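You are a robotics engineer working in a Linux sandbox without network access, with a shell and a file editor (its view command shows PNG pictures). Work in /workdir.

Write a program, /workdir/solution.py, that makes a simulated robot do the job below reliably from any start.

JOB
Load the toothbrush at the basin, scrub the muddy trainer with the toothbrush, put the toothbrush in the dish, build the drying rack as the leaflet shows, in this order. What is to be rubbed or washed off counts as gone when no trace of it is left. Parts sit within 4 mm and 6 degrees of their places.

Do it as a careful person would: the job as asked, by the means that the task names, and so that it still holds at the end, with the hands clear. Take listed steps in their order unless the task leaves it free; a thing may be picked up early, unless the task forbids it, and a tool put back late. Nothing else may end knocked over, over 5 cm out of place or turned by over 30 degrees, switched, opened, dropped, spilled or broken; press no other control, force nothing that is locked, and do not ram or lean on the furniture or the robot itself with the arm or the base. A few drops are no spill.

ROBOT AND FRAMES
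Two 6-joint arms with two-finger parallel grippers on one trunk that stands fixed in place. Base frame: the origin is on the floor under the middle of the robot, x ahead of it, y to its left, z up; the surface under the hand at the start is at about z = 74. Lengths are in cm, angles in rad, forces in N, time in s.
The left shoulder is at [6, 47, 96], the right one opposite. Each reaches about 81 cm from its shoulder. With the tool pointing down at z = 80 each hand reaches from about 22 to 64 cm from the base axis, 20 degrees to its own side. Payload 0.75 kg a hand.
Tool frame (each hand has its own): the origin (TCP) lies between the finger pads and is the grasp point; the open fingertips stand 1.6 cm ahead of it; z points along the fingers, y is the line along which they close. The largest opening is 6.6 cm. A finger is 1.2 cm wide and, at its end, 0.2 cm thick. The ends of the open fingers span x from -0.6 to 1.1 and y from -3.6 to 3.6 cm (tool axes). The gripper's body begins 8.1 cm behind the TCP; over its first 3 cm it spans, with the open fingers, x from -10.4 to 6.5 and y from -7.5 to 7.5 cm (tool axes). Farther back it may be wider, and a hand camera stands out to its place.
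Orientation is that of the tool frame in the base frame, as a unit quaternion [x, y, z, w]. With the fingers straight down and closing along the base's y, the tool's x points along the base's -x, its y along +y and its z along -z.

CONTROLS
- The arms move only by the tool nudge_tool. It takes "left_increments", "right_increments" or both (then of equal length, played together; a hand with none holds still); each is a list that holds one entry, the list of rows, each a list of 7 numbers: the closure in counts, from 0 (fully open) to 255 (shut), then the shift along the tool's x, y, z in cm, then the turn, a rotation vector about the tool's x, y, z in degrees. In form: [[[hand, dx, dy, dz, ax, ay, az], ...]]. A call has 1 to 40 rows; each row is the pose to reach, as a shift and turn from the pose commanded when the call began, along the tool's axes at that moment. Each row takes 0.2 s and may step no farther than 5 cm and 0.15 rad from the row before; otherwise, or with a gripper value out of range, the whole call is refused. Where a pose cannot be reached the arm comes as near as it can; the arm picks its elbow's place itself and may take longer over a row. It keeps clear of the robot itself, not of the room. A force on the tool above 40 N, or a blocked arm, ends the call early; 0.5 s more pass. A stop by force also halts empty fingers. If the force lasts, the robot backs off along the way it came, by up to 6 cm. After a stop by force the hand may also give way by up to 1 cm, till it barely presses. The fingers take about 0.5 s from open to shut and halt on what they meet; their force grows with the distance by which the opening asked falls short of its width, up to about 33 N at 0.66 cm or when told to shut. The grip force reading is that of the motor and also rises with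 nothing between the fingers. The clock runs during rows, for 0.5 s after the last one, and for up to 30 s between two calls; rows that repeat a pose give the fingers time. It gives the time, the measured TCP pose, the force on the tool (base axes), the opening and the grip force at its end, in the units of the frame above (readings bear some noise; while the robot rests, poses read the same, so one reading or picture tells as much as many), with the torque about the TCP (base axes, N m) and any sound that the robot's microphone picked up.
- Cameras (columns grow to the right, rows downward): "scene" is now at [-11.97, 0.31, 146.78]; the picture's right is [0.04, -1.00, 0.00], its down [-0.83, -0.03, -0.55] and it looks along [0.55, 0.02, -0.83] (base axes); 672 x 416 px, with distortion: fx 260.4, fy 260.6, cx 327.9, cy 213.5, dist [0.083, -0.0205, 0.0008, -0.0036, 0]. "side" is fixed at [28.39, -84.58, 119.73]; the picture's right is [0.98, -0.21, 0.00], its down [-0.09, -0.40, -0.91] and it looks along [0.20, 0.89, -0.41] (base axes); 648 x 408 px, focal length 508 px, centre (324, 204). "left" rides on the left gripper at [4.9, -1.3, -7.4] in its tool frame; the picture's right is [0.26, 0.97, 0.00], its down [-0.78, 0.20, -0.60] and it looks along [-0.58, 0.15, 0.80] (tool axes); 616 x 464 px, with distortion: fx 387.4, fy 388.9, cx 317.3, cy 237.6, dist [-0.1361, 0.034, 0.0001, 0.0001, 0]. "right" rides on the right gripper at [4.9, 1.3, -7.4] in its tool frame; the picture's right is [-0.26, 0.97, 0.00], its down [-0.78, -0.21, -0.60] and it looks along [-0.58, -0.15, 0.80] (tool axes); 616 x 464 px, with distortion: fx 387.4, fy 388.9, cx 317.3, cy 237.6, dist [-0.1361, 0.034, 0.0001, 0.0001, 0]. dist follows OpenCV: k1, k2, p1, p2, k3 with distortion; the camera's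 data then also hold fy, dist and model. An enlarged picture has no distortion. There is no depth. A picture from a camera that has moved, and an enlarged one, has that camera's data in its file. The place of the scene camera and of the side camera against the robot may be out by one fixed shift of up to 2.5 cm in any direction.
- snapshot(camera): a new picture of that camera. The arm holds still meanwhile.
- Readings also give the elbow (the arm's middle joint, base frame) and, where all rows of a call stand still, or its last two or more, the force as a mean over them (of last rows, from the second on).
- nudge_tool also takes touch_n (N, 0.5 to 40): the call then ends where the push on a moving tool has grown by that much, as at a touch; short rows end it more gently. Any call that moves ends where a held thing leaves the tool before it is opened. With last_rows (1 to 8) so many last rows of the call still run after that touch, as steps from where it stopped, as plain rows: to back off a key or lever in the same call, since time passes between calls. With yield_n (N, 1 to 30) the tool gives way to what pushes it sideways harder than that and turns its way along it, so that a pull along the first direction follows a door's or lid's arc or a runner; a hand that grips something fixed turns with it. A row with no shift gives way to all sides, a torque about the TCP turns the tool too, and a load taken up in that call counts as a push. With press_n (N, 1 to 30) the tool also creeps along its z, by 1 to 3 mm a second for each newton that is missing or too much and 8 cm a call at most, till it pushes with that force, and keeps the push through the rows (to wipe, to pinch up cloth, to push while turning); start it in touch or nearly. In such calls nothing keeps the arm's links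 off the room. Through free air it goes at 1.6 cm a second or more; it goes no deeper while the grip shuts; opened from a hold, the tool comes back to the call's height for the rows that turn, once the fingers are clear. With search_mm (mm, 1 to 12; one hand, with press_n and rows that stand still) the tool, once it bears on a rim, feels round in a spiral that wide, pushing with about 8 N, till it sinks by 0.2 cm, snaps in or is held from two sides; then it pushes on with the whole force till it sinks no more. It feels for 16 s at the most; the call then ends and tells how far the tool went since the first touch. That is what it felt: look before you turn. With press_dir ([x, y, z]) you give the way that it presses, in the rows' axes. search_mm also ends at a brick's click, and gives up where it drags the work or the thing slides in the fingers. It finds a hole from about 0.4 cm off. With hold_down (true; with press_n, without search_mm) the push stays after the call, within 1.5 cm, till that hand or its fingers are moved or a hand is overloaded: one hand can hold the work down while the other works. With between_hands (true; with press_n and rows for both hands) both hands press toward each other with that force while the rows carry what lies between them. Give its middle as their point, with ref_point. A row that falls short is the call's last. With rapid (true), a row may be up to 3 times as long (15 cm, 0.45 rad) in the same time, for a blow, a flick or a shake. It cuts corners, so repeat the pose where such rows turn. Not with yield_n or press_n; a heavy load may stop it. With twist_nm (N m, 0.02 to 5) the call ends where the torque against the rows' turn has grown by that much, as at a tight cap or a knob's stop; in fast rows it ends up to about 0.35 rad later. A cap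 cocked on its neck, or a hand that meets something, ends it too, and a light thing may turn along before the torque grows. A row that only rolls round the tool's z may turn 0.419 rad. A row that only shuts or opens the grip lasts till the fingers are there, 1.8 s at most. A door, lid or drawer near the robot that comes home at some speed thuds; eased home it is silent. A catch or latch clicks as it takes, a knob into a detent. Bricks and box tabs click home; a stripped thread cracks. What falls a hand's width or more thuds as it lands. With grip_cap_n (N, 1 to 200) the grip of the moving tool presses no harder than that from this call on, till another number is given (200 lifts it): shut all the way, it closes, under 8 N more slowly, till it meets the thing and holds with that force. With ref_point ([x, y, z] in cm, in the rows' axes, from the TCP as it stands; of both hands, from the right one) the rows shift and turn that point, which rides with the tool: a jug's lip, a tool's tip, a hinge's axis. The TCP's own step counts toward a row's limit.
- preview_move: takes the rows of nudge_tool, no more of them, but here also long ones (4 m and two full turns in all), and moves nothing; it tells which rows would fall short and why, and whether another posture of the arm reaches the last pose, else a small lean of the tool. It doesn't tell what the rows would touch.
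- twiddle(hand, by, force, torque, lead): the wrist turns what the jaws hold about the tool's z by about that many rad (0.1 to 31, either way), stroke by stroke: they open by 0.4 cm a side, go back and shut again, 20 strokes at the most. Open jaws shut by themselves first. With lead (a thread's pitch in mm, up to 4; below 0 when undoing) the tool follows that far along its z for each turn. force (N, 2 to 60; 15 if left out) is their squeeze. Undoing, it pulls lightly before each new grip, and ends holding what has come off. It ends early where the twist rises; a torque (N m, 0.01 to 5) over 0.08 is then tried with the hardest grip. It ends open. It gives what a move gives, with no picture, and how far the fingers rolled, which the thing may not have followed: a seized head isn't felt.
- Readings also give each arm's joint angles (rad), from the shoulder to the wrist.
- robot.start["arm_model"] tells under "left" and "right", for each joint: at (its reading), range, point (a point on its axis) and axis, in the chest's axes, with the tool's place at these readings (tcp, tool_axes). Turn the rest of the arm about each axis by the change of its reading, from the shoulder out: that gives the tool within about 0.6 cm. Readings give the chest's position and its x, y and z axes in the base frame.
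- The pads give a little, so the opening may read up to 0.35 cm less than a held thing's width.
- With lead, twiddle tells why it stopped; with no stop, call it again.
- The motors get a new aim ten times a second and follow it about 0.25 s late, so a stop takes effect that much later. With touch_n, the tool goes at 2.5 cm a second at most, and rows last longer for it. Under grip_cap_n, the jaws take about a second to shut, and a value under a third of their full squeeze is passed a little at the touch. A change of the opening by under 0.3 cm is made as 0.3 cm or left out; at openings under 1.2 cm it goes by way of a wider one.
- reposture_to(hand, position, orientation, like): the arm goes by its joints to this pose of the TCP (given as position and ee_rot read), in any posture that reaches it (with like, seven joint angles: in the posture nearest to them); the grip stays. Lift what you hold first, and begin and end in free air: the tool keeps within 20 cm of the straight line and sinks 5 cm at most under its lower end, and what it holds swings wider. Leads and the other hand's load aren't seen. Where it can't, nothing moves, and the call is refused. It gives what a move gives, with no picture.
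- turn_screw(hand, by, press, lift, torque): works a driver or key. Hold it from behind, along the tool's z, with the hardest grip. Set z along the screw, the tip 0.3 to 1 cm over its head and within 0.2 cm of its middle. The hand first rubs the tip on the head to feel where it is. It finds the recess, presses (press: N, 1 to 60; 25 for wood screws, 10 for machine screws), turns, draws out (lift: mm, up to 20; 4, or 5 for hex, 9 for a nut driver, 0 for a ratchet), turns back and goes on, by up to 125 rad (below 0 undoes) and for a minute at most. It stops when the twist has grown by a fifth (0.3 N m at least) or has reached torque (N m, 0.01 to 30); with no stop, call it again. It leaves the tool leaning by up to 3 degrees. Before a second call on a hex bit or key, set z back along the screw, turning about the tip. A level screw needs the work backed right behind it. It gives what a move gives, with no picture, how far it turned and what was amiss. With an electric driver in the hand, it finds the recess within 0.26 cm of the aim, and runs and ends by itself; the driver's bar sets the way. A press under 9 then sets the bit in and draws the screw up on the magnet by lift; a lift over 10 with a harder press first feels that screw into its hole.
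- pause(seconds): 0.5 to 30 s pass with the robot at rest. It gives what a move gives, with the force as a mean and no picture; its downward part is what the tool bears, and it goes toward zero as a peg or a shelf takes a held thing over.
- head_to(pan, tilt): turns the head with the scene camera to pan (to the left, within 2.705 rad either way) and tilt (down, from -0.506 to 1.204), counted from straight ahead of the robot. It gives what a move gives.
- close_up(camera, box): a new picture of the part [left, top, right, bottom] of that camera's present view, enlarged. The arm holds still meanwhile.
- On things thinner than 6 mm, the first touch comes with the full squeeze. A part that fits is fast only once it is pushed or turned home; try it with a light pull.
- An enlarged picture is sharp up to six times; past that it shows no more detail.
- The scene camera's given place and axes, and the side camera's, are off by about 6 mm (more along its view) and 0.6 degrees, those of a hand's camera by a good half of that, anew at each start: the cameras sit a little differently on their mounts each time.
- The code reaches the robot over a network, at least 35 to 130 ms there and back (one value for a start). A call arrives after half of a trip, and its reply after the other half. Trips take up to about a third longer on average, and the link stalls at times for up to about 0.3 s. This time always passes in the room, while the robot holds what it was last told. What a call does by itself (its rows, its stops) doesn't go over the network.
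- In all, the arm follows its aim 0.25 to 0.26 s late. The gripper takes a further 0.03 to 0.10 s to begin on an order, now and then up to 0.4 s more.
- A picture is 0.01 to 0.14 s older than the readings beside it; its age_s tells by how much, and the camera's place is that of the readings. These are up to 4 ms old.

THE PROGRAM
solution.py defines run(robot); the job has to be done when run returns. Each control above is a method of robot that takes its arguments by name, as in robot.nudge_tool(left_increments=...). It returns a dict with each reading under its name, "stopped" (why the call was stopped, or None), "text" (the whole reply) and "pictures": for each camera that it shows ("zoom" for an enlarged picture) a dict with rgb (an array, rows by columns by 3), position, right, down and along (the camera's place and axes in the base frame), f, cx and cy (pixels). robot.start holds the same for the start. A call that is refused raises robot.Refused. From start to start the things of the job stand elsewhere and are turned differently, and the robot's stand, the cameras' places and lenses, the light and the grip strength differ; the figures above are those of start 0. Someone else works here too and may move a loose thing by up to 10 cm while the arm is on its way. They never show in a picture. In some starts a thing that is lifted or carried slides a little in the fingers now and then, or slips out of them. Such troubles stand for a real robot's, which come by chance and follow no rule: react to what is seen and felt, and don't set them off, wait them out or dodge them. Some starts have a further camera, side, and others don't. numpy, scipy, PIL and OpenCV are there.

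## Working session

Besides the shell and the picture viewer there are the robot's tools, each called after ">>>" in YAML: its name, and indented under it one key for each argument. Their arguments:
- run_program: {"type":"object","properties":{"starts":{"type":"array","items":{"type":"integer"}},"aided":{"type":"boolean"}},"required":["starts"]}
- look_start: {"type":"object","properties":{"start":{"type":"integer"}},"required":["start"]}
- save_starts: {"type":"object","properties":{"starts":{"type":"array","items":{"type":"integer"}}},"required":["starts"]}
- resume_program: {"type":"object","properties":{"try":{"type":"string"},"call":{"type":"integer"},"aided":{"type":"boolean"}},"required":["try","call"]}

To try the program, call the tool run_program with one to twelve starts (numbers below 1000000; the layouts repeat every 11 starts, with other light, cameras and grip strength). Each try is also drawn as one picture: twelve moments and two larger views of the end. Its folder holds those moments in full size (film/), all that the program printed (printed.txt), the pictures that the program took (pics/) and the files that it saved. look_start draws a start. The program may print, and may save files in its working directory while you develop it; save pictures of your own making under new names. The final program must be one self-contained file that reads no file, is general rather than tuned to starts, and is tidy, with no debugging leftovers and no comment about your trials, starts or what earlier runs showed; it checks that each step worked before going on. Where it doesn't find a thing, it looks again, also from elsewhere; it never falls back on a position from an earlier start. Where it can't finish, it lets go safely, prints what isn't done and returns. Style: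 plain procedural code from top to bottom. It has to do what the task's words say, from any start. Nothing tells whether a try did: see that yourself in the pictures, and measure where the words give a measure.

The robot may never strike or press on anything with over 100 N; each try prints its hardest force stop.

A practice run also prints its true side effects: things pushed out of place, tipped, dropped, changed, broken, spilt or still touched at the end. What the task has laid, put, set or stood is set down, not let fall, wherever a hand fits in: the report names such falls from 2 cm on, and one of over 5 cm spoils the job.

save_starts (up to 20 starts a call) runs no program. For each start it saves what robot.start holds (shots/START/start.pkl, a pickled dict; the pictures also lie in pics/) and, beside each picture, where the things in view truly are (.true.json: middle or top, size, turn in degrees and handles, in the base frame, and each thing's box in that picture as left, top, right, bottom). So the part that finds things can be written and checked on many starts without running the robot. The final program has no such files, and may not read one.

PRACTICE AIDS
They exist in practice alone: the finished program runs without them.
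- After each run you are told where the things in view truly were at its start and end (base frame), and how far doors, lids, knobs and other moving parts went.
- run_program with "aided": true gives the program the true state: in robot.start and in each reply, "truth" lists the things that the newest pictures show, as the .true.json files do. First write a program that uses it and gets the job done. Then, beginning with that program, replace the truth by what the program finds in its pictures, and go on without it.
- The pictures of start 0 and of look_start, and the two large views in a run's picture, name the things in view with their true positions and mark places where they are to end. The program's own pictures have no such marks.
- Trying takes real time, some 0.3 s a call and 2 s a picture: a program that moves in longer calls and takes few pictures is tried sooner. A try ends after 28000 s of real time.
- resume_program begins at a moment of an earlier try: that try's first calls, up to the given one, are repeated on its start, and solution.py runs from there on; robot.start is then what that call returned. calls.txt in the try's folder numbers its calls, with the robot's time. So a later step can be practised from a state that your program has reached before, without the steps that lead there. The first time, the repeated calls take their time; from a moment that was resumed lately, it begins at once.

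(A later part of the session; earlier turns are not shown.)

```bash
cd /workdir/dev; cat p9_carry.py pa_wash.py pb_job.py
```

```text
# ---------------------------------------------------------------- keeping track of the things

LOOSE = np.r_[[0.4] * 3, [3 * DEG] * 3]


def spread_of(thing):
    """How a thing may differ from where it is thought to be: flat on its support, unless that is in doubt."""
    return ON_TABLE / 2 if thing['flat'] else LOOSE


def measure(world, thing, spread):
    """Fits the thing to an enlarged picture of the scene. Tells whether it is there."""
    things, before = [thing] + [other for other in known(world) if other is not thing], thing['T']
    view = scene_view(world, corners_of(thing))
    if thing['kind'] == 'tray':
        result = fit([view], things, [(thing, spread)], (6, 4, 3, 3))
    else:
        result = fit([view], things, [(thing, spread)], (20, 14, 8, 5, 3, 3))
    note('measure', thing['name'], gap(before, thing['T']) * U, result['share'][0], int(result['seen'][0]), versus(world, thing, [view], things))
    if result['share'][0] < 0.55:
        thing['T'] = before
    return result['share'][0] >= 0.55


def search(world, thing, view):
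    """Searches the table for a thing that isn't where it was. Tells whether it has found it."""
    plan, before = plan_view([view]), thing['T']
    maps = likeness(plan)
    strike_out(plan, maps, [other for other in known(world) if other is not thing])
    score, thing['T'] = spot(plan, maps, thing)
    note('search', thing['name'], score, gap(before, thing['T']) * U)
    if score > 0.2 and thing['kind'] == 'tray':
        seat_tray([scene_view(world, corners_of(thing))], thing)
    if score > 0.2 and measure(world, thing, ON_TABLE):
        thing['flat'] = True
        return True
    thing['T'] = before
    return False


def review(world):
    """With the arms parked, measures anew whatever looks other than before, and searches for what has gone."""
    view, things = scene_view(world), known(world)
    change = np.abs(cv2.GaussianBlur(view['image'] - world['view']['image'], (0, 0), 1)).max(-1) * view['valid']
    owners = paint(view, things)[0] // len(TINTS)
    world['view'] = view
    changed = [thing for number, thing in enumerate(things) if (change[owners == number] > 0.08).sum() > 8]
    changed += [thing for thing in things if thing['lost'] and not any(thing is other for other in changed)]
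    for thing in changed:
        thing['lost'] = not measure(world, thing, ON_TABLE / 2)
    for thing in changed:
        thing['lost'] = thing['lost'] and not search(world, thing, view)


def at_hand(world, name):
    thing = world['things'][name]
    if thing['lost']:
        raise Mishap('the %s is not found' % name)
    return thing


# ---------------------------------------------------------------- taking and leaving

# How far a thing may shift in the fingers (cm) and turn there (degrees), in its own axes.
IN_HAND = dict(brush=(.25, .1, .25, .5, 9, 2), rail=(.25, .25, .25, 7, .5, 7), frame=(.25, .25, .25, 7, 7, 7),
               insole=(.25, .2, .25, 4, 7, 3), trainer=(0, 0, 0, 0, 0, 0))
SQUEEZE = dict(insole=8)


def play(arm):
    """The covariance of the held thing's pose."""
    T, spread = arm['held']['T'], IN_HAND[arm['held']['kind']] * np.r_[[1] * 3, [DEG] * 3]
    A = np.kron(np.eye(2), T[:3, :3])
    A[:3, 3:] = np.cross(T[:3, :3].T, T[:3, 3] - tool(arm)[:3, 3]).T
    return A @ np.diag(spread ** 2) @ A.T


def look(world, arm, thing):
    """Fits the hand and the thing to the hand's picture and an enlarged one of the scene."""
    held = thing is arm['held']
    spread = play(arm) if held else spread_of(thing)
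    views = [hand_view(world, arm), scene_view(world, corners_of(thing))]
    body, before = views[0]['body'], thing['T']
    things = [thing] + [other for other in known(world) if other is not thing and not other['lost']]
    pinched = held and thing['kind'] == 'trainer'
    unsure = np.hypot(doubt(arm, arm['q']), np.r_[[0.1] * 3, [0.2 * DEG] * 3])
    result = fit(views, things, [(body, unsure), (thing, spread)], (20, 16, 12, 8, 5, 3, 3), things[pinched:])
    note('look', thing['name'], 'hand', gap(tool(arm), body['T']) * U, 'thing', gap(before, thing['T']) * U, result['share'][0], int(result['seen'][0]), versus(world, thing, views, things))
    if not pinched and (result['share'][0] < 0.55 or result['seen'][0] < 100):
        thing['T'], thing['lost'] = before, True
        raise Mishap("the %s isn't seen where it should be" % thing['name'])
    thing['lost'] = False
    arm['looks'].append(dict(q=arm['q'], T=body['T'], cover=result['cover'][:6, :6]))
    calibrate(arm)
    if pinched:
        thing['T'] = tool(arm) @ inverse(arm['grasp'])
    elif held:
        arm['grasp'] = inverse(thing['T']) @ tool(arm)


def pick(world, arm, thing, grasp):
    """Takes the thing and lifts it a little."""
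    goal, arm['opening'] = thing['T'] @ grasp['G'], grasp['opening']
    hover = corners_of(thing)[:, 2].max() + 1.5 - apply(goal, finger_points(grasp['opening']))[:, 2].min()
    travel(world, arm, within_reach(arm, backed(goal, hover)))
    look(world, arm, thing)
    goal = thing['T'] @ grasp['G']
    glide(world, arm, backed(goal, hover - 1))
    glide(world, arm, goal, 1.0)
    settle(world, arm, goal, 0.12)
    note('at grasp', gap(tool(arm), goal) * U)
    if length(gap(tool(arm), goal)[:3]) > 0.35:
        raise Mishap("the fingers don't get round the %s" % thing['name'])
    set_jaws(world, arm, 0, grip_cap_n=SQUEEZE.get(thing['kind'], 200))
    note('width', arm['width'], gap(tool(arm), goal) * U)
    if not 0.4 * grasp['width'] < arm['width'] < grasp['width'] + 0.5:
        set_jaws(world, arm, grasp['opening'])
        thing['lost'] = True
        raise Mishap('the fingers have missed the %s' % thing['name'])
    arm.update(held=thing, held_width=arm['width'], grasp=inverse(thing['T']) @ tool(arm), source=thing['T'],
               release=grasp['opening'])
    thing.update(thing['hanging'])
    glide(world, arm, raised(tool(arm), 3 if thing['kind'] == 'insole' else 2), 0.7, False)
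    if thing['kind'] != 'trainer':
        look(world, arm, thing)


def let_go(world, arm, T):
    """Opens the fingers on the thing that rests at T, and draws them off it."""
    release(arm)['T'] = T
    set_jaws(world, arm, arm['release'])
    glide(world, arm, backed(tool(arm), 6), 1.0, False)


def put(world, arm, goal, blind=False):
    """Sets the held thing down at the goal."""
    thing = arm['held']
    travel(world, arm, within_reach(arm, raised(goal @ arm['grasp'], 3)), 2.0)
    try:
        look(world, arm, thing)
    except Mishap:
        if not blind:
            raise
    glide(world, arm, raised(goal @ arm['grasp'], 1.0), 1.0)
    settle(world, arm, raised(goal @ arm['grasp'], 0.5), 0.08)
    glide(world, arm, raised(goal @ arm['grasp'], -0.15), 0.5, False)
    note('down', gap(thing['T'], goal) * U)
    let_go(world, arm, goal)


def fit_in(world, arm, goal, depth):
    """Lowers the held part into sockets or forks of that depth; where it catches, lifts it and aims anew."""
    thing, tray = arm['held'], world['things']['tray']
    seat = inverse(tray['T']) @ goal
    travel(world, arm, within_reach(arm, raised(goal @ arm['grasp'], depth + 2.5)), 2.0)
    for x, y in ((0, 0), (0, 0), (0, 0.15), (0, -0.15), (0.15, 0), (-0.15, 0), (0, 0.3), (0, -0.3)):
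        look(world, arm, thing)
        goal = tray['T'] @ pose([x, y, 0]) @ seat
        settle(world, arm, raised(goal @ arm['grasp'], depth + 0.4), 0.15)
        look(world, arm, thing)
        settle(world, arm, raised(goal @ arm['grasp'], depth + 0.35), 0.04)
        note('over', gap(goal, thing['T']) * U)
        glide(world, arm, raised(goal @ arm['grasp'], depth - 0.75), 0.4, False)
        look(world, arm, thing)
        sunk = (corners_of(thing) - corners_of(thing, goal))[:, 2]
        note('entered', gap(goal, thing['T']) * U, sunk.max())
        if sunk.max() < depth - 0.3:
            glide(world, arm, raised(tool(arm), -sunk.mean() - 0.2), 0.5, False)
            note('down', gap(goal, thing['T']) * U)
            let_go(world, arm, tray['T'] @ seat)
            return
        glide(world, arm, raised(tool(arm), 1.8), 0.5, False)
    raise Mishap("the %s doesn't go in" % thing['name'])


def park(world, arm):
    if not arm['parked']:
        travel(world, arm, parking(arm), 4.0)
        swing_to(world, arm, joints_to(arm, parking(arm)))
        arm['parked'] = True


def withdraw(world):
    """Sets down what is held where it came from, and parks the arms."""
    for arm in world['arms'].values():
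        if arm['held']:
            put(world, arm, arm['source'], True)
        park(world, arm)


# ---------------------------------------------------------------- washing

BRISTLES = np.array([7.55, 0, -0.75])
TOE = box(np.arange(5.5, 11.1, 0.1), np.arange(-3.0, 3.01, 0.1), [0])[:, :2].reshape(56, 61, 2)


def on_upper(trainer, spots):
    """The points of the trainer's upper over these spots of its own ground plan, in the base frame."""
    rows = np.array([np.interp(spots[:, 0], UPPER[:, 0], column) for column in UPPER.T]).T
    z = [np.interp(trainer['side'] * y, row[2:7], row[9:14]) for y, row in zip(spots[:, 1], rows)]
    return apply(trainer['T'], np.c_[spots, z])


def find_mud(world, trainer):
    """The spots of the trainer's toe that are browner than its cloth."""
    points = on_upper(trainer, TOE.reshape(-1, 2))
    view = scene_view(world, points)
    pixels = np.float32(project(view, points)).reshape(TOE.shape)
    colours = cv2.GaussianBlur(cv2.remap(view['image'], pixels[..., 0], pixels[..., 1], cv2.INTER_LINEAR), (0, 0), 1.5)
    brown = (colours[..., 0] - colours[..., 2]) / (colours[..., 0] + colours[..., 2] + 1e-6)
    cap = np.linalg.norm((TOE - (8.2, 0)) / (2.0, 2.1), axis=-1) < 1
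    if not sample(view['valid'], pixels[cap], False).all():
        raise Mishap("the %s's toe is hidden" % trainer['name'])
    brown -= np.percentile(brown[cap], 10)
    muddy = cap & (brown > 0.12)
    note('mud', int(muddy.sum()), brown[cap].max(), TOE[muddy].mean(0) if muddy.any() else '', mud_picture(world, colours, brown, cap))
    return TOE[muddy]


def dip_poses(world):
    """The brush with its bristles under water and its handle clear of the basin's rim, each pose with its cost."""
    brush = world['things']['toothbrush']
    top, centre = heights(world, [brush], 0.5), world['things']['basin']['T'][:3, 3] + (0, 0, 1.8)
    found = [(pose(centre + beyond * rz(yaw * DEG)[:, 0], rz(yaw * DEG) @ ry(dip * DEG) @ rx(roll * DEG)) @ pose(-BRISTLES),
              (roll / 70) ** 2 + (yaw / 200) ** 2) for beyond, dip in ((-1.5, 42), (0, 35), (1.8, 29))
             for yaw in range(-120, 121, 15) for roll in range(-48, 49, 12)]
    return [(T, cost) for T, cost in found if above(top, apply(T, brush['skin'])) > 0.3]


def scrub_poses(world, trainer, spot):
    """The brush across the toe with its bristles a little over the spot and its handle clear, each pose with its cost."""
    brush = world['things']['toothbrush']
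    point, ahead, behind = apply(inverse(trainer['T']), on_upper(trainer, spot + np.array([[0, 0], [1.2, 0], [-1.2, 0]])))
    sloping = trainer['T'] @ pose(point + (0, 0, 1), ry(np.arctan2(behind[2] - ahead[2], 2.4)))
    top, handle = heights(world, [brush], 1.5), brush['skin'][brush['skin'][:, 0] < 0.5]
    found = [(sloping @ pose(R=rz(side * (90 + more) * DEG)) @ pose(-BRISTLES), abs(more) / 60 + 0.1 * (side < 0))
             for side in (1, -1) for more in (-15, 0, 15, 30, 45)]
    return [(T, cost) for T, cost in found if above(top, apply(T, handle)) > 1.5]


def dish_poses(world):
    """The brush in the middle of the dish, resting on its bristles and its tail."""
    return [world['things']['dish']['T'] @ pose([0, 0, 0.85], rz((yaw + more) * DEG) @ ry(-2.3 * DEG))
            for more in (0, -6, 6) for yaw in (0, 180)]


def best_pose(world, arm, G, options, top=None):
    """Of the poses of the brush held by G, with their costs, the best for the arm: its worth and the pose."""
    top = heights(world, [world['things']['toothbrush']]) if top is None else top
    rated = [(worth([comfort(arm, T @ G, 1.6, top)], dict(cost=cost)), T) for T, cost in options]
    return max(rated, key=lambda pair: pair[0], default=(-np.inf, None))


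def reached(world, arm, options):
    """The best of these poses for the brush as it is held."""
    value, T = best_pose(world, arm, arm['grasp'], options)
    if value == -np.inf:
        raise Mishap("the toothbrush doesn't get there as it is held")
    return T


def brush_hold(world, T, by_head, needs):
    """The worth, arm and grasp of the best hold on the brush at T that reaches a pose in each of the lists."""
    brush = world['things']['toothbrush']
    top, best = heights(world, [brush]), (-np.inf, None, None)
    among = [(arm, grasp) for arm in world['arms'].values() for grasp in brush['grasps']
             if (grasp['G'][0, 3] > 4) == by_head]
    for arm, grasp, value in holds(world, brush, T, top, among):
        total = worth([value], grasp)
        for options, least in needs:
            if total > best[0]:
                total += max(best_pose(world, arm, grasp['G'], options, top)[0], least)
        best = max(best, (total, arm, grasp), key=lambda hold: hold[0])
    return best


def load_brush(world):
    """Takes the brush by its handle, holds the bristles under water and lays it back."""
    brush, basin = at_hand(world, 'toothbrush'), at_hand(world, 'basin')
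    _, arm, grasp = brush_hold(world, brush['T'], False, [(dip_poses(world), -np.inf)])
    if arm is None:
        raise Mishap('no arm can bring the toothbrush to the basin')
    pick(world, arm, brush, grasp)
    in_basin = inverse(pose(basin['T'][:3, 3])) @ reached(world, arm, dip_poses(world))
    travel(world, arm, within_reach(arm, raised(pose(basin['T'][:3, 3]) @ in_basin @ arm['grasp'], 7)))
    look(world, arm, basin)
    look(world, arm, brush)
    goal = reached(world, arm, [(pose(basin['T'][:3, 3]) @ in_basin, 0)]) @ arm['grasp']
    glide(world, arm, raised(goal, 6), 1.0)
    glide(world, arm, goal, 1.0)
    take_readings(world, world['robot'].pause(seconds=2))
    look(world, arm, brush)
    world['wet'] = apply(brush['T'], BRISTLES)[2] < TABLE + WATER - 0.6
    note('under water', TABLE + WATER - apply(brush['T'], BRISTLES)[2])
    glide(world, arm, raised(tool(arm), 7), 1.0)
    take_readings(world, world['robot'].pause(seconds=1.5))
    put(world, arm, arm['source'])
    return world['wet']


def stroke(world, arm, trainer, spot, R):
    """Strokes over the spot, the tool turned as R, toward the tip of the toe: that way the trainer isn't pushed off."""
    start, end = on_upper(trainer, spot + np.array([[-1.3, 0], [1.4, 0]])) - R @ apply(inverse(arm['grasp']), BRISTLES)
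    places = [start + (0, 0, 0.7), start - (0, 0, 0.35), end - (0, 0, 0.55), end + (0, 0, 0.7)] * 6
    glide(world, arm, pose(start + (0, 0, 1), R), 1.0)
    follow(world, arm, [joints_to(arm, pose(place, R)) for place in places], 1.0, False)
    glide(world, arm, pose(start + (0, 0, 6), R), 1.0, False)


def scrub(world):
    """Takes the wet brush by its head, where it can press, and scrubs till no mud is left, and then a little more."""
    brush, trainer = at_hand(world, 'toothbrush'), at_hand(world, 'right trainer')
    if world.get('clean'):
        return True
    if not world['wet']:
        load_brush(world)
        return False
    if 'patch' not in world:
        spots = find_mud(world, trainer)
        if not len(spots):
            raise Mishap('no mud is seen on the trainer')
        world['patch'], world['finish'] = spots.mean(0), [(0.7, 0), (0, 0)]
    needs = [(scrub_poses(world, trainer, world['patch']), -np.inf), ([(T, 0) for T in dish_poses(world)], -1)]
    _, arm, grasp = brush_hold(world, brush['T'], True, needs)
    if arm is None:
        raise Mishap('no arm can bring the toothbrush to the trainer')
    pick(world, arm, brush, grasp)
    T = reached(world, arm, scrub_poses(world, trainer, world['patch']))
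    travel(world, arm, raised(T @ arm['grasp'], 5))
    R = (T @ arm['grasp'])[:3, :3]
    for bout in range(10):
        look(world, arm, trainer)
        look(world, arm, brush)
        spots = find_mud(world, trainer)
        if not len(spots) and not world['finish']:
            world['clean'] = True
            value, T = best_pose(world, arm, arm['grasp'], [(T, 0) for T in dish_poses(world)])
            put(world, arm, T if value > -np.inf else arm['source'])
            return True
        bare = apply(arm['grasp'], finger_points(arm['width']))[:, 2].min() - BRISTLES[2]
        note('bare', bare, gap(T, brush['T'])[3:] / DEG)
        if bare < 0.25 or length(gap(T, brush['T'])[3:]) > 15 * DEG:
            break
        stroke(world, arm, trainer, spots.mean(0) if len(spots) else world['patch'] + world['finish'].pop(), R)
    else:
        world['wet'] = False
    put(world, arm, arm['source'])
    return False


# ---------------------------------------------------------------- the job

DEPTHS = dict(frame=2.4, rail=1.3)
MIDDLES = dict(frame=(0, 0, 8.25), insole=(-4.85, 0, 0))


def places(world, kind):
    """Where the leaflet puts the parts of a kind: for each place, the poses that are alike there."""
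    tray, half = world['things']['tray']['T'], pose(R=rz(np.pi))
    if kind == 'trainer':
        return [[tray @ pose([0.12, y, 0.86])] for y in (-5.6, 5.6)]
    if kind == 'frame':
        return [[tray @ pose([0, y, 0.4]), tray @ pose([0, y, 0.4]) @ half] for y in (-13.2, 13.2)]
    if kind == 'rail':
        return [[tray @ pose([x, 0, 16.2]), tray @ pose([x, 0, 16.2]) @ half] for x in (6, -6)]
    return [[tray @ pose([0.05, y, 16.8])] for y in (5.6, -5.6)]


def misplaced(thing, goals):
    """How far the thing is from the nearest goal, in cm; fifteen degrees count as one."""
    marks = np.array([[0, 0, 0], MIDDLES.get(thing['kind'], (0, 0, 0))])
    return min(max(np.linalg.norm(apply(thing['T'], marks) - apply(goal, marks), axis=1).max(),
                   length(gap(thing['T'], goal)[3:]) / DEG / 15) for goal in goals)


def bring(world, thing, goals, within):
    """Moves the thing once: to a goal or to a stopover. Tells whether it was there already."""
    note('==', thing['name'], 'off by', misplaced(thing, goals), thing['lost'], gap(goals[0], thing['T']) * U)
    if misplaced(thing, goals) < within:
        return True
    arm, grasp, T = next_move(world, thing, goals)
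    note(arm['hand'], grasp['G'][:3, 3], grasp['G'][:3, 2], T[:3, 3], grasp['drift'] * U)
    final = any(T is goal for goal in goals)
    if final and thing.pop('left by', None) is grasp and misplaced(thing, goals) < 0.7:
        grasp['drift'] += 0.4 * gap(T, thing['T']) * (1, 1, 0, 0, 0, 1)
    pick(world, arm, thing, grasp)
    if final and thing['kind'] in DEPTHS:
        fit_in(world, arm, T, DEPTHS[thing['kind']])
    else:
        put(world, arm, moved(T, -final * grasp['drift']))
        thing['left by'] = grasp if final else None
    return False


def put_brush_away(world):
    at_hand(world, 'dish')
    return bring(world, at_hand(world, 'toothbrush'), dish_poses(world), 1.2)


def place_part(world, name, number):
    thing, _ = at_hand(world, name), at_hand(world, 'tray')
    thing['tries'] = thing.get('tries', 0) + 1
    within = 0.3 if thing['kind'] in DEPTHS else min(0.18 + 0.02 * thing['tries'], 0.34)
    return bring(world, thing, places(world, thing['kind'])[number], within)


def persist(world, step, *arguments):
    """Tries a step till it tells that it is done."""
    for _ in range(10):
        try:
            withdraw(world)
            review(world)
            if step(world, *arguments):
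                return True
        except Mishap as mishap:
            print('Trying again:', mishap)
            note('MISHAP', mishap)
    return False


def steps_of_job(world):
    frames = sorted(('frame1', 'frame2'), key=lambda name: world['things'][name]['T'][1, 3])
    rails = sorted(('rail1', 'rail2'), key=lambda name: -world['things'][name]['T'][1, 3])
    parts = ('right trainer', 'left trainer', *frames, *rails, 'left insole', 'right insole')
    return [('loading the toothbrush', load_brush), ('scrubbing the trainer', scrub),
            ('putting the toothbrush in the dish', put_brush_away)] + [
        ('placing the ' + name, place_part, name, number % 2) for number, name in enumerate(parts)]
```

```bash
cd /workdir/dev; cat t_dev.py d_aid.py; cat n.sh; cat score.py; cat ed.py; ls; cat calls.py
```

```text
RESUME = None
LAST = 99
def run(robot):
    robot = Spy(robot)
    try:
        if RESUME: world = load_world(robot, *RESUME)
        else:
            world = new_world(robot); get_ready(world); world['steps'] = [s[:1] + (s[1].__name__,) + s[2:] for s in steps_of_job(world)]; world['next'] = 0; save_world(world, 'w0')
        for k, (label, step, *arguments) in list(enumerate(world['steps']))[world['next']:LAST]:
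            if not persist(world, globals()[step], *arguments): print('NOT DONE', label); break
            world['next'] = k + 1; save_world(world, 'w%d' % (k + 1))
        withdraw(world); robot.snapshot(camera='scene')
    except Mishap as e: print('TROUBLE', e)
    finally: robot.dump()


# ---- development aids
import pickle, time
np.set_printoptions(precision=2, suppress=True, linewidth=200)
def truth_poses(truth):
    out = {}; seen = set()
    for t in truth:
        n = t['name']
        if 'centre' not in t or 'yaw' not in t or (n, tuple(t['centre'])) in seen: continue
        seen.add((n, tuple(t['centre']))); c = np.array(t['centre']); a = t['yaw'] * DEG; g = np.r_[c[:2], TABLE]
        if n == 'rack tray': out['tray'] = pose(g, rz(a + np.pi / 2))
        if n == 'side frame': out['frame' + '12'['frame1' in out]] = pose(c, rz(a - np.pi / 2) @ rx(np.pi / 2)) @ pose([0, 0, -8.25])
        if n == 'cross rail': out['rail' + '12'['rail1' in out]] = pose(c, rz(a + np.pi / 2))
        if 'washed insole' in n: out[n.split()[0] + ' insole'] = pose(c, rz(a)) @ pose([4.85, -(.3 if 'left' in n else -.3), -.2])
        if 'trainer' in n: out['left trainer' if 'washed' in n else 'right trainer'] = pose(g, rz(a))
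        if n == 'toothbrush': out['toothbrush'] = pose(c + [0, 0, .03], rz(a))
        if n == 'basin': out['basin'] = pose(g)
        if n == 'dish': out['dish'] = pose(g, rz(a + np.pi / 2))
    return out
NOTES = []; T0 = time.time()
def note(*a):
    line_ = ' '.join(('%.2f' % x if isinstance(x, float) else str(x)) for x in a)
    NOTES.append(line_)
    with open('notes.txt', 'a') as f: f.write('%4d ' % (time.time() - T0) + line_ + '\n')
class Spy:
    """records every call for offline replay"""
    def __init__(self, robot):
        self.r = robot; self.start = robot.start; self.Refused = robot.Refused; self.log = [('start', {}, dict(robot.start))]; self.truth = robot.start.get('truth')
    def __getattr__(self, n):
        f = getattr(self.r, n)
        def g(**k):
            r = f(**k); self.log.append((n, k, dict(r))); self.last = r; return r
        return g
    def dump(self): pickle.dump(self.log, open('log.pkl', 'wb'))
def save_world(world, name):
    pickle.dump({k: v for k, v in world.items() if k != 'robot'}, open(name + '.pkl', 'wb'))
    note('saved', name, 'after call', len(world['robot'].log) - 1)
U = np.array([1, 1, 1, 57.3, 57.3, 57.3])
LOOKS = []
def versus(world, thing, views, things):
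    """saves the overlay and compares with the truth"""
    ims = []
    for v in views:
        im = np.clip(215 * np.maximum(v['image'], 0) ** .75, 0, 255).astype(np.uint8); im[~v['valid']] //= 2
        p = outline(v, things, 5.0)
        if p is not None:
            off, f = find_borders(v, p, 3)
            for q, o, ff in zip(p['pixel'], off, f): cv2.circle(im, tuple(np.int32(np.rint(q * 8))), 7, (0, 255, 0) if ff and abs(o) < 1.8 else (255, 0, 0), -1, cv2.LINE_AA, 3)
        ims.append(cv2.resize(im, (int(im.shape[1] * 416 / im.shape[0]), 416), interpolation=cv2.INTER_AREA))
    n = world.get('calls', 0) + len(world['robot'].log) - 1
    cv2.imwrite('look_%03d.jpg' % n, np.hstack(ims)[:, :, ::-1])
    ts = [t for r in world['robot'].log[-len(views):] if r != 0 for t in r[2].get('truth', []) if 'centre' in t and t['name'] == TRUE_NAME(thing['name'])]
    tr = [t for r in world['robot'].log if r != 0 for t in r[2].get('truth', []) if t['name'] == 'rack tray']
    if not ts or not tr: return '#%d' % n
    c = centre_of(thing) - np.r_[world['things']['tray']['T'][:2, 3] - tr[-1]['centre'][:2], 0]; t = min(ts, key=lambda t: length(c - t['centre']))
    return '#%d err %s yaw %.1f/%s tilt %.1f/%s' % (n, c - t['centre'], heading(thing['T']) / DEG, t.get('yaw'), np.arccos(min(thing['T'][2, 2], 1)) / DEG, t.get('tilt'))
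def TRUE_NAME(name):
    return {'right trainer': 'muddy trainer', 'left trainer': 'washed trainer', 'left insole': 'left washed insole', 'right insole': 'right washed insole'}.get(name, 'side frame' if 'frame' in name else 'cross rail' if 'rail' in name else name)
def centre_of(thing):
    return apply(thing['T'], {'trainer': (0, 0, 5.3), 'frame': (0, 0, 8.25), 'insole': (-4.85, .3 * thing['side'], .2)}.get(thing['kind'], (0, 0, 0)))
def save_world(world, name):
    n = world.get('calls', 0) + len(world['robot'].log) - 1
    pickle.dump(dict({k: v for k, v in world.items() if k != 'robot'}, calls=n), open(name + '.pkl', 'wb'))
    note('saved', name, 'after call', n)
def load_world(robot, run, name):
    world = pickle.load(open('/workdir/runs/%s/%s.pkl' % (run, name), 'rb')); world['robot'] = robot
    fresh = new_things()
    world.setdefault('wet', True)
    for n, t in world['things'].items():
        t['shape'] = fresh[n]['shape']; prepare(t)
        for k, v in fresh[n].items(): t.setdefault(k, v)
    return world
def slim(world):
    w = {k: v for k, v in world.items() if k not in ('robot', 'view')}
    w['things'] = {n: {k: v for k, v in t.items() if k not in ('grasps', 'shape', 'skin', 'hanging', 'resting')} for n, t in world['things'].items()}
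    w['arms'] = {h: dict(a, held=a['held'] and w['things'][a['held']['name']]) for h, a in world['arms'].items()}
    w['scene'] = dict(world['scene'], lens=dict(world['scene']['lens'], rgb=np.zeros(world['scene']['lens']['rgb'].shape[:2] + (0,))))
    return w
plain_look = look
def look(world, arm, thing, *a, **k):
    if 'offline_look' not in world['robot'].__dict__:
        n = len(world['robot'].log) - 1
        pickle.dump((slim(world), arm['hand'], thing['name'], a, k, n), open('look_%03d.pkl' % (n + 2 + world.get('calls', 0)), 'wb'))
    return plain_look(world, arm, thing, *a, **k)
def mud_picture(world, colours, brown, cap):
    n = world.get('calls', 0) + len(world['robot'].log) - 1
    a = np.clip(300 * np.maximum(colours, 0) ** .75, 0, 255); b = np.repeat(np.clip(brown * 600, 0, 255)[..., None], 3, 2); b[~cap, 2] = 120; b[cap & (brown > .12), 1:] = 0
    cv2.imwrite('mud_%03d.png' % n, cv2.resize(np.uint8(np.vstack([a[::-1, ::-1], b[::-1, ::-1]])), None, fx=3, fy=3)[:, :, ::-1])
    return '#%d' % n
#!/bin/bash
# notes of a run, shortened
cd /workdir/runs/$1*${2:+_start$2}; grep -v Warn printed.txt; cat notes.txt | sed 's/hand \[[^]]*\]//; s/  */ /g' | grep -v ' localise\| refit' | cut -c1-170
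import pickle,sys,glob,numpy as np
np.set_printoptions(precision=2,suppress=True,linewidth=200)
def score(truth):
    T={}
    for t in truth:
        if 'centre' in t: T.setdefault(t['name'],[]).append(t)
    tr=T['rack tray'][0]; fr=sorted(T.get('side frame',[]),key=lambda t:t['centre'][1])
    a=np.radians(tr['yaw']+90)
    if len(fr)==2 and fr[0]['centre'][2]>82 and fr[1]['centre'][2]>82:
        d=np.subtract(fr[1]['centre'],fr[0]['centre']); a=np.clip(np.arctan2(-d[0],d[1]),a-.009,a+.009)
    R=np.array([[np.cos(a),-np.sin(a),0],[np.sin(a),np.cos(a),0],[0,0,1]]); o=np.r_[tr['centre'][:2],74]
    goals={'muddy trainer':[(0,-5.6,6.17)],'washed trainer':[(0,5.6,6.17)],'side frame':[(0,13.2,8.62),(0,-13.2,8.62)],'cross rail':[(6,0,16.2),(-6,0,16.2)],'left washed insole':[(-4.8,5.82,17)],'right washed insole':[(-4.8,-5.82,17)]}
    out=[];worst=0
    for n,g in goals.items():
        for t in T.get(n,[]):
            e=min((R.T@(t['centre']-o)-x for x in g),key=np.linalg.norm); worst=max(worst,np.linalg.norm(e))
            out.append('%s(%+.1f %+.1f %+d)'%(n[0]+n.split()[-1][0],e[0],e[1],round((t['yaw']-np.degrees(a)+45)%90-45)))
    if 'toothbrush' in T and 'dish' in T:
        b=T['toothbrush'][0]; d=[x for x in T['dish']][0]; out.append('brush %.1f z%.1f'%(np.hypot(*np.subtract(b['centre'],d['centre'])[:2]),b['centre'][2]))
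    return 'worst %.2f n=%d '%(worst,len(out))+' '.join(out)
if __name__=='__main__':
  for d in sorted(glob.glob('/workdir/runs/%s*'%sys.argv[1])):
    log=pickle.load(open(d+'/log.pkl','rb'))
    try: print(d[14:],score([r for n,k,r in log if n=='snapshot' and k['camera']=='scene'][-1]['truth']))
    except Exception as e: print(d,repr(e))
def sub(f,a,b,n=1):
    s=open(f).read(); assert a in s,(f,a); open(f,'w').write(s.replace(a,b,n))
def swap(f,start,end,new):
    s=open(f).read(); a=s.index(start); b=s.index(end,a) if end else len(s); open(f,'w').write(s[:a]+new+s[b:])
an_move.py
armfit.py
armfit2.py
armfit3.py
ba1.py
ba2.py
build.sh
calls.py
cam.py
colstat.py
crops.py
crops2.py
d_aid.py
dv.py
dv2.py
ed.py
fing.py
fric.py
kin.py
lay.py
leaf.py
leaf_rect.png
leafchk.py
mudmap.py
n.sh
p1_geom.py
p2_shapes.py
p3_see.py
p4_arm.py
p5_find.py
p6_plan.py
p7_ready.py
p8_grasp.py
p9_carry.py
pa_wash.py
pb_job.py
r1.py
r10.py
r11.py
r2.py
r3.py
r4.py
r5.py
r6.py
r7.py
r8.py
r9.py
redump.py
replay.py
rests.py
score.py
shapes_dev.py
t_dev.py
t_look.py
t_move.py
t_plan.py
t_plan2.py
t_ready.py
t_spot.py
theta.pkl
v1.py
exec(open('/workdir/dev/replay.py').read())
run,hand,a,b=sys.argv[1],sys.argv[2],int(sys.argv[3]),int(sys.argv[4]); log=pickle.load(open('/workdir/runs/%s/log.pkl'%run,'rb'))
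off=sum(l[0].isdigit() for l in open('/workdir/runs/%s/calls.txt'%run))-(len(log)-1)
for n in range(a,b+1):
    name,k,r=log[n-off]
    if hand+'_position' in r: print(n,name[:5],len(k.get(hand+'_increments',[[]])[0]),np.array(r[hand+'_position']),'F',np.array(r[hand+'_force']),'M',np.array(r[hand+'_ft_torque']),'w',r[hand+'_gripper_width'],r[hand+'_grip_force'],(r['stopped'] or '')[:60], r['text'][r['text'].find('sound'):][:80] if 'sound' in r['text'] else '')
```

```bash
cd /workdir/dev; python3 calls.py 026_start10 left 95 210 | cut -c1-200; ./n.sh 026 10 | sed -n 1,75p
```

```text
97 nudge 21 [45.47 22.   86.59] F [12.8 -8.5 -4.2] M [-0.3  -0.21 -0.09] w 1.13 33.1  
103 nudge 8 [44.41 21.93 82.21] F [ 4.1 -2.8  4.1] M [ 0.24  0.2  -0.03] w 1.13 33.4  
104 nudge 40 [44.76 21.87 81.09] F [-11.1   7.8   8.6] M [0.19 0.26 0.09] w 1.13 33.2  
105 nudge 15 [46.91 21.7  81.57] F [-8.5  4.6 -4.6] M [-0.26 -0.23 -0.02] w 1.13 32.5  
106 nudge 10 [44.11 22.05 87.11] F [12.7 -9.5 -3.9] M [-0.17 -0.28 -0.1 ] w 1.13 32.9  
112 nudge 9 [44.24 22.07 82.09] F [ 0.6 -1.   4.2] M [ 0.23  0.26 -0.01] w 1.13 33.0  
113 nudge 40 [44.73 21.86 80.95] F [-14.2   9.6  12. ] M [0.22 0.17 0.06] w 1.16 32.8  
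114 nudge 15 [46.95 21.71 81.31] F [-6.   5.2 -3.9] M [-0.2  -0.3  -0.07] w 1.13 32.7  
115 nudge 10 [44.27 22.1  87.05] F [ 16.2 -10.6  -3.6] M [-0.16 -0.25 -0.08] w 1.13 32.8  
121 nudge 9 [44.89 21.93 81.72] F [-12.2   7.4   3. ] M [0.24 0.22 0.  ] w 1.13 32.9  
122 nudge 40 [44.84 21.95 80.97] F [ 16.8 -11.8  -4.7] M [0.27 0.18 0.02] w 1.13 32.8  
123 nudge 17 [47.54 21.62 80.67] F [-0.9  0.6 -5.3] M [-0.26 -0.22 -0.05] w 1.13 33.0  
124 nudge 10 [44.79 22.01 86.53] F [ 17.2 -11.9  -3.2] M [-0.14 -0.29 -0.05] w 1.13 32.9  
130 nudge 8 [44.01 22.12 81.86] F [ 4.3 -2.2  4.4] M [0.27 0.19 0.  ] w 1.13 33.0  
131 nudge 40 [44.85 21.88 80.53] F [-15.4   9.6   6.6] M [-0.26 -0.19  0.02] w 1.16 32.8  
132 nudge 14 [46.65 21.9  80.63] F [-6.   3.2 -5.3] M [-0.28 -0.22 -0.06] w 1.16 33.1  
133 nudge 10 [43.98 22.16 86.55] F [ 16.3 -11.3  -3.7] M [-0.18 -0.31 -0.1 ] w 1.13 33.1  
139 nudge 29 [68.55 42.39 80.34] F [-16.7   1.1   2.5] M [-0.02  0.36  0.  ] w 1.13 33.4  
142 nudge 6 [68.31 42.45 78.29] F [ 8.3 -0.6  3.4] M [ 0.03  0.33 -0.02] w 1.13 33.4  
143 nudge 8 [69.48 42.48 78.28] F [-34.1   2.6   3. ] M [-0.08 -0.34  0.03] w 1.13 32.4  
144 nudge 2 [69.49 42.48 78.17] F [6.2 0.2 3.7] M [-0.08  0.33  0.01] w 1.13 32.0  
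145 nudge 2 [69.55 42.39 78.76] F [20.6 -1.5 -0.6] M [0.11 0.3  0.02] w 1.13 33.1 stopped in row 2 (left hand): the force on the tool passed i 
146 nudge 6 [67.84 42.69 79.52] F [-18.9   1.    1.6] M [-0.02  0.11  0.03] w 1.13 33.2  
149 nudge 5 [68.24 42.63 78.06] F [-13.6   3.    2.4] M [ 0.08  0.08 -0.05] w 1.13 33.3  
150 nudge 7 [69.69 42.41 78.95] F [21.6 -1.5 -0.5] M [0.09 0.26 0.02] w 1.13 32.9 stopped in row 7 (left hand): the force on the tool passed i 
151 nudge 6 [67.99 42.67 79.15] F [16.6 -1.2  0.5] M [ 0.06  0.31 -0.04] w 1.13 33.0  
154 nudge 3 [68.83 42.57 79.23] F [-2.1  0.5  4.1] M [ 0.12  0.31 -0.05] w 1.13 33.0  
155 nudge 7 [69.68 42.4  79.21] F [13.5 -1.6 -0.9] M [0.06 0.19 0.02] w 1.13 33.5 stopped in row 7 (left hand): the force on the tool passed i 
156 nudge 6 [68.04 42.6  79.76] F [14.7 -0.8  1.1] M [-0.06  0.35  0.02] w 1.13 32.8  
159 nudge 5 [68.38 42.49 78.63] F [-9.5  0.4  3.7] M [ 0.07  0.33 -0.03] w 1.13 33.1  
160 nudge 7 [69.37 42.39 78.39] F [-32.4   2.    3.8] M [-0.09 -0.32  0.  ] w 1.13 33.5  
161 nudge 2 [69.75 42.35 79.22] F [-37.8   3.6   6.4] M [-0.06  0.28  0.  ] w 1.13 33.2  
162 nudge 5 [69.62 42.47 77.88] F [21.9 -2.2 -1.9] M [0.1  0.3  0.02] w 1.13 33.0 stopped in row 5 (left hand): the force on the tool passed i 
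163 nudge 6 [68.06 42.59 79.66] F [-21.5   1.2   2.7] M [-0.02  0.29  0.  ] w 1.13 33.1  
166 nudge 5 [68.25 42.48 77.79] F [-26.4   1.2   2.6] M [ 0.04 -0.09  0.  ] w 1.13 33.1  
167 nudge 7 [69.26 42.46 77.82] F [-29.2   1.9   1.5] M [-0.08 -0.3   0.  ] w 1.13 33.2  
168 nudge 2 [69.27 42.48 77.81] F [-17.2   1.7   2.9] M [-0.08 -0.17  0.  ] w 1.13 32.8  
169 nudge 2 [69.5  42.46 78.24] F [-32.6   2.6   4.1] M [-0.1  -0.31 -0.02] w 1.13 32.8  
170 nudge 2 [69.57 42.45 78.72] F [-40.3   2.5   6. ] M [-0.04 -0.32  0.  ] w 1.13 32.6  
171 nudge 3 [69.46 42.39 78.14] F [21.2 -2.8 -1. ] M [ 0.12  0.32 -0.01] w 1.13 33.0 stopped in row 1 (left hand): the force on the tool passed i 
172 nudge 6 [68.   42.55 79.22] F [ 3.3 -0.5  2.6] M [-0.06  0.24  0.02] w 1.13 32.8  
175 nudge 4 [68.26 42.61 77.9 ] F [-25.9   1.4   3.3] M [-0.05  0.21  0.01] w 1.13 33.0  
176 nudge 7 [69.27 42.44 77.74] F [-29.8   1.7   2.6] M [ 0.03 -0.34 -0.02] w 1.13 32.9  
177 nudge 1 [69.4  42.43 78.15] F [-34.1   2.9   3.3] M [-0.01 -0.33  0.01] w 1.13 32.6  
178 nudge 2 [69.68 42.42 78.41] F [-6.5  0.2  6.1] M [0.13 0.3  0.05] w 1.13 32.9  
179 nudge 2 [69.41 42.47 77.54] F [ 5.1 -0.7  4.2] M [ 0.09  0.29 -0.02] w 1.13 32.6  
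180 nudge 1 [69.36 42.48 77.93] F [-32.8   2.    3.9] M [-0.07 -0.26  0.03] w 1.13 33.1  
181 nudge 1 [70.07 42.36 79.83] F [-24.9   1.9   0.5] M [ 0.04 -0.26  0.01] w 1.13 33.4 stopped in row 1 (left hand): the force on the tool passed i 
182 nudge 6 [67.92 42.6  78.48] F [ 8.3 -0.2  4. ] M [-0.04  0.29 -0.01] w 1.13 32.8  
185 nudge 2 [68.23 42.52 77.41] F [-25.5   2.2   4.2] M [0.08 0.17 0.03] w 1.13 33.2  
186 nudge 7 [69.33 42.33 77.66] F [-32.4   3.1   3.8] M [-0.06 -0.34 -0.05] w 1.13 32.7  
187 nudge 1 [69.47 42.28 77.48] F [-10.5   0.1  -2.7] M [-0.02 -0.27 -0.02] w 1.13 33.4  
188 nudge 2 [69.51 42.3  77.55] F [15.3 -2.4 -5.6] M [-0.05 -0.19 -0.03] w 1.13 32.6  
189 nudge 1 [69.51 42.31 77.57] F [15.4 -1.9 -4.7] M [-0.05 -0.15 -0.08] w 1.13 32.4  
190 nudge 1 [69.3  42.46 77.72] F [-9.9  0.1 -4. ] M [ 0.05 -0.31  0.01] w 1.13 33.0  
191 nudge 1 [69.77 42.42 78.79] F [-36.7   3.9   4.8] M [-0.1  -0.3   0.06] w 1.13 32.8  
192 nudge 4 [69.81 42.36 78.64] F [20.7 -1.  -1.1] M [ 0.07  0.29 -0.01] w 1.13 33.2 stopped in row 1 (left hand): the force on the tool passed i 
193 nudge 6 [68.28 42.49 79.9 ] F [12.  -0.9  3.2] M [-0.01  0.32  0.  ] w 1.13 32.5  
196 nudge 5 [68.8  42.52 78.92] F [ 6.4 -0.1  4.7] M [-0.05  0.32  0.02] w 1.13 32.8  
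197 nudge 5 [69.51 42.29 78.53] F [-28.2   2.9   2.5] M [-0.1  -0.33 -0.02] w 1.13 33.4  
198 nudge 3 [69.16 42.44 77.42] F [ 5.1  0.  -5.9] M [-0.03 -0.22  0.  ] w 1.13 32.7  
199 nudge 2 [69.66 42.44 78.34] F [-6.6  0.5 -4. ] M [-0.01  0.16  0.05] w 1.13 33.4  
200 nudge 2 [69.33 42.52 77.58] F [13.6 -0.2  1.1] M [-0.06  0.35 -0.04] w 1.13 33.4  
201 nudge 1 [69.74 42.48 79.04] F [-15.3   0.4  -2.4] M [ 0.02 -0.32 -0.02] w 1.13 32.9  
202 nudge 4 [69.41 42.25 77.6 ] F [ 6.6 -0.5  1.7] M [0.09 0.14 0.  ] w 1.13 33.6  
203 nudge 1 [69.35 42.46 78.05] F [-10.5   0.9  -4.2] M [ 0.02 -0.29 -0.01] w 1.13 33.3  
204 nudge 1 [69.33 42.51 77.34] F [23.4 -0.9  6.1] M [-0.01  0.55  0.03] w 1.13 32.8  
205 nudge 8 [68.82 42.5  77.39] F [31.5 -2.8 -3.1] M [ 0.08  0.38 -0.03] w 1.13 33.3  
206 nudge 2 [68.7  42.48 77.12] F [29.4 -1.7 -4.5] M [0.08 0.34 0.  ] w 2.94 0.0  
207 nudge 9 [68.18 42.49 82.77] F [17.  -0.2 -4.3] M [-0.04  0.28  0.  ] w 2.94 0.0  
208 nudge 18 [ 26.48  61.61 108.68] F [8.9 5.4 5. ] M [ 0.14 -0.29 -0.02] w 2.94 0.0  
209 repos 0 [ 26.22  61.56 108.29] F [2.8 0.1 5.9] M [ 0.01  0.1  -0.01] w 2.94 0.1  
Trying again: the left arm was stopped: stopped in row 2 (left hand): the force on the tool passed its limit at 40 N (the readings are from after the stop); the commanded pose is now the measured one
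Trying again: the left arm was stopped: stopped in row 7 (left hand): the force on the tool passed its limit at 40 N (the readings are from after the stop); the commanded pose is now the measured one
Trying again: the left arm was stopped: stopped in row 7 (left hand): the force on the tool passed its limit at 40 N (the readings are from after the stop); the commanded pose is now the measured one
Trying again: the left arm was stopped: stopped in row 5 (left hand): the force on the tool passed its limit at 40 N (the readings are from after the stop); the commanded pose is now the measured one
Trying again: the left arm was stopped: stopped in row 1 (left hand): the force on the tool passed its limit at 40 N (the readings are from after the stop); the commanded pose is now the measured one
Trying again: the left arm was stopped: stopped in row 1 (left hand): the force on the tool passed its limit at 40 N (the readings are from after the stop); the commanded pose is now the measured one
Trying again: the left arm was stopped: stopped in row 1 (left hand): the force on the tool passed its limit at 40 N (the readings are from after the stop); the commanded pose is now the measured one
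Trying again: the fingers have missed the rail1
 29 survey [1. 0.91 0.99 0.96 0.97 0.97 1. 0.93 0.99 0.99 1. 1. ]
 51 mount [-0.07 -0.02 -0.16 -0. 0.01 -0.01] [0.94]
 53 errors [ 0.06 0.12 0.04 1.76 1.7 -2.22 0.9 1.14 -0.29 -0.55 -0.19]
 74 mount [-0.28 0.17 0.54 0. 0. 0. ] [0.96]
 77 errors [ 0.76 0.03 -0.08 -3.88 -0.35 -1.42 -0.8 1.17 -0.28 0.06 -0.12]
 77 saved w0 after call 42
 87 look toothbrush thing [-0.05 -0.02 0. 0. 0. -0.11] 0.98 1145 #46 err [ 0.44 -0.29 0.03] yaw -9.2/-9.0 tilt 0.0/180
 90 at grasp [ 0. 0.01 -0. 0.26 0.02 -0.18]
 91 width 1.08 [ 0. 0. 0.02 0.25 0.09 -0.19]
 96 look toothbrush thing [ 0.03 0.01 -0.07 -0.04 -0.03 0.07] 0.98 873 #53 err [ 0.42 -0.25 -0.02] yaw -9.1/-8.0 tilt 0.2/180
 103 look basin thing [-0. 0. 0. -0. 0. -0.03] 0.92 1125 #56 err [ 0.31 -0.34 -3. ] yaw 1.8/80.0 tilt 0.0/0
 104 look toothbrush thing [-0.02 -0.01 0. -0.04 0.08 0.08] 1.00 670 #58 err [ 0.26 -0.22 -0.01] yaw 15.2/16.0 tilt 31.1/149
 115 look toothbrush thing [-0.06 0.02 0.08 0.15 -0.38 0.16] 0.97 647 #63 err [ 0.23 -0.29 0.02] yaw 15.3/16.0 tilt 30.9/149
 116 under water 1.26
 130 look toothbrush thing [ 0.08 -0.01 -0.04 0.02 0.33 0.02] 0.98 863 #68 err [ 0.47 -0.31 0.04] yaw -9.3/-9.0 tilt 0.1/180
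 142 down [ 0.15 -0.03 0.03 0.12 -0.01 -0.34]
 145 saved w1 after call 79
 149 measure toothbrush [-0.07 0.07 0. -0. -0. 0.5 ] 0.95 630 #83 err [ 0.47 -0.22 0.03] yaw -8.7/-8.0 tilt 0.0/180
 150 mud 852 0.48819262 [8.06 0.33] #84
 156 look toothbrush thing [ 0.04 -0.01 0. -0. -0. -0.12] 0.97 1056 #87 err [ 0.51 -0.23 0.03] yaw -8.9/-8.0 tilt 0.0/180
 160 at grasp [ 0.04 0.03 -0.03 0.03 -0.19 0.14]
 161 width 1.13 [-0.03 0.04 -0.18 0.19 -0.05 0.05]
 165 look toothbrush thing [ 0.08 -0.07 0.13 -0.13 -0.65 -0.08] 0.97 952 #96 err [ 0.52 -0.32 -0.01] yaw -9.1/-8.0 tilt 0.2/180
 172 look right trainer thing [-0.01 0. 0. 0. -0. 0.03] 0.88 1620 #99 err [ 0.29 -0.05 0. ] yaw -4.9/-4.0 tilt 0.0/0
 174 look toothbrush thing [-0.2 0.04 -0.44 3.18 -0.29 -1.15] 0.96 1119 #101 err [0.09 0.01 0.09] yaw 83.8/85.0 tilt 18.2/162
 175 mud 856 0.48516196 [8.07 0.33] #102
 175 bare 0.75 [ 2.92 0.05 -1.29]
 201 look right trainer thing [-0.06 0. 0. 0. -0. 0.16] 0.88 1664 #108 err [ 0.34 -0.05 0. ] yaw -4.7/-4.0 tilt 0.0/0
 203 look toothbrush thing [-0.09 0.03 -0.07 1.88 -0.14 -0.33] 0.97 1128 #110 err [ 0.11 -0. 0.01] yaw 84.0/85.0 tilt 18.3/160
 204 mud 772 0.41476196 [8.08 0.35] #111
 204 bare 0.62 [ 5.03 -0.52 -1.09]
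 228 look right trainer thing [-0.09 -0. 0. 0. -0. 0.2 ] 0.86 1666 #117 err [ 0.34 -0.05 0. ] yaw -4.5/-4.0 tilt 0.0/0
 231 look toothbrush thing [ 0.04 -0.07 0.08 0.49 -0.06 -0.25] 0.97 1113 #119 err [ 0.08 -0.03 0.14] yaw 83.4/84.0 tilt 18.1/161
 232 mud 269 0.29322174 [8.85 0.25] #120
 232 bare 0.41 [ 5.25 -0.79 -1.69]
 258 look right trainer thing [-0.06 -0. 0. 0. -0. 0.38] 0.87 1605 #126 err [ 0.29 -0.05 0. ] yaw -4.1/-4.0 tilt 0.0/0
 260 look toothbrush thing [ 0.05 0.02 -0.12 2.15 -0.26 -0.02] 0.97 1093 #128 err [ 0.05 -0.09 0.09] yaw 83.4/84.0 tilt 19.1/160
 261 mud 0 0.071537286 #129
 261 bare 0.26 [ 7.65 -0.81 -1.72]
 286 look right trainer thing [-0.07 -0.03 0. 0. -0. 0.41] 0.87 1658 #135 err [ 0.32 -0.08 0. ] yaw -3.7/-3.0 tilt 0.0/0
 288 look toothbrush thing [-0.02 -0.01 -0.08 1.68 -0.14 -0.51] 0.98 1104 #137 err [ 0.14 -0.05 0.15] yaw 83.1/84.0 tilt 20.2/158
 289 mud 0 0.08056408 #138
 289 bare 0.12 [ 9.28 -0.6 -1.95]
 299 look toothbrush thing [ 0.07 -0. -0.09 -0.12 -1.06 -0.25] 0.97 928 #141 err [ 0.47 -0.34 0.1 ] yaw -9.3/-8.0 tilt 1.0/179
 306 MISHAP the left arm was stopped: stopped in row 2 (left hand): the force on the tool passed its limit at 40 N (the readings are from after the stop); the commanded p
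 310 look toothbrush thing [-0.03 0.01 -0.02 0.06 0.2 0.03] 0.96 932 #148 err [ 0.49 -0.37 0.15] yaw -8.8/-8.0 tilt 1.3/178
 315 MISHAP the left arm was stopped: stopped in row 7 (left hand): the force on the tool passed its limit at 40 N (the readings are from after the stop); the commanded p
 319 look toothbrush thing [-0.01 0.02 -0.04 0.02 0.01 -0.02] 0.97 927 #153 err [ 0.53 -0.36 0.06] yaw -8.9/-8.0 tilt 0.8/178
 323 MISHAP the left arm was stopped: stopped in row 7 (left hand): the force on the tool passed its limit at 40 N (the readings are from after the stop); the commanded p
 326 look toothbrush thing [ 0.06 -0.03 0.04 0.02 -0.1 -0.02] 0.97 934 #158 err [ 0.56 -0.37 0.16] yaw -8.9/-8.0 tilt 0.3/179
 333 MISHAP the left arm was stopped: stopped in row 5 (left hand): the force on the tool passed its limit at 40 N (the readings are from after the stop); the commanded p
 337 look toothbrush thing [-0.02 0.02 0.02 0.06 0.08 -0.04] 0.96 925 #165 err [ 0.43 -0.37 0.14] yaw -8.9/-8.0 tilt 0.8/178
 345 MISHAP the left arm was stopped: stopped in row 1 (left hand): the force on the tool passed its limit at 40 N (the readings are from after the stop); the commanded p
 349 look toothbrush thing [-0.01 0.01 -0.02 0.03 0.13 0.01] 0.98 919 #174 err [ 0.46 -0.31 0.06] yaw -8.8/-8.0 tilt 0.9/178
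 357 MISHAP the left arm was stopped: stopped in row 1 (left hand): the force on the tool passed its limit at 40 N (the readings are from after the stop); the commanded p
 361 look toothbrush thing [-0.06 0.01 0.02 0.06 0.29 0.1 ] 0.97 937 #184 err [ 0.39 -0.35 0.1 ] yaw -8.7/-8.0 tilt 1.4/178
 370 MISHAP the left arm was stopped: stopped in row 1 (left hand): the force on the tool passed its limit at 40 N (the readings are from after the stop); the commanded p
 374 look toothbrush thing [ 0.08 -0. 0.09 0.07 0.43 -0.23] 0.96 918 #195 err [ 0.48 -0.34 0.08] yaw -9.0/-8.0 tilt 1.1/178
 388 down [ 0.59 -0.08 -0.12 -0.1 -0.04 0.08]
 396 measure toothbrush [-0.6 0.17 -0. -0. -0. 0.36] 0.96 637 #211 err [ 0.51 -0.26 0.03] yaw -8.5/-8.0 tilt 0.0/180
 397 measure right trainer [ 0.02 0.01 0. -0. -0. 0.06] 0.97 1057 #212 err [ 0.34 -0.07 0. ] yaw -3.7/-3.0 tilt 0.0/0
 402 look toothbrush thing [ 0.08 -0.02 0. -0. -0. -0.17] 0.96 1041 #215 err [ 0.59 -0.28 0.03] yaw -8.7/-8.0 tilt 0.0/180
 405 at grasp [-0.08 -0.02 -0.01 -0.21 0.32 0.35]
 406 width 1.13 [-0.05 0.04 0.02 -0.04 0.29 0.52]
 410 look toothbrush thing [-0.02 -0.01 0.01 -0.07 -0.47 -0.14] 0.98 942 #222 err [ 0.56 -0.3 0.04] yaw -8.9/-8.0 tilt 0.1/179
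 417 look right trainer thing [-0. 0. 0. 0. -0. 0.05] 0.90 1591 #225 err [ 0.34 -0.06 0. ] yaw -3.6/-3.0 tilt 0.0/0
 419 look toothbrush thing [-0.01 -0.09 0.15 -0.63 0.04 -0.05] 0.96 1129 #227 err [ 0.04 -0.01 0.11] yaw 86.3/87.0 tilt 18.0/162
```

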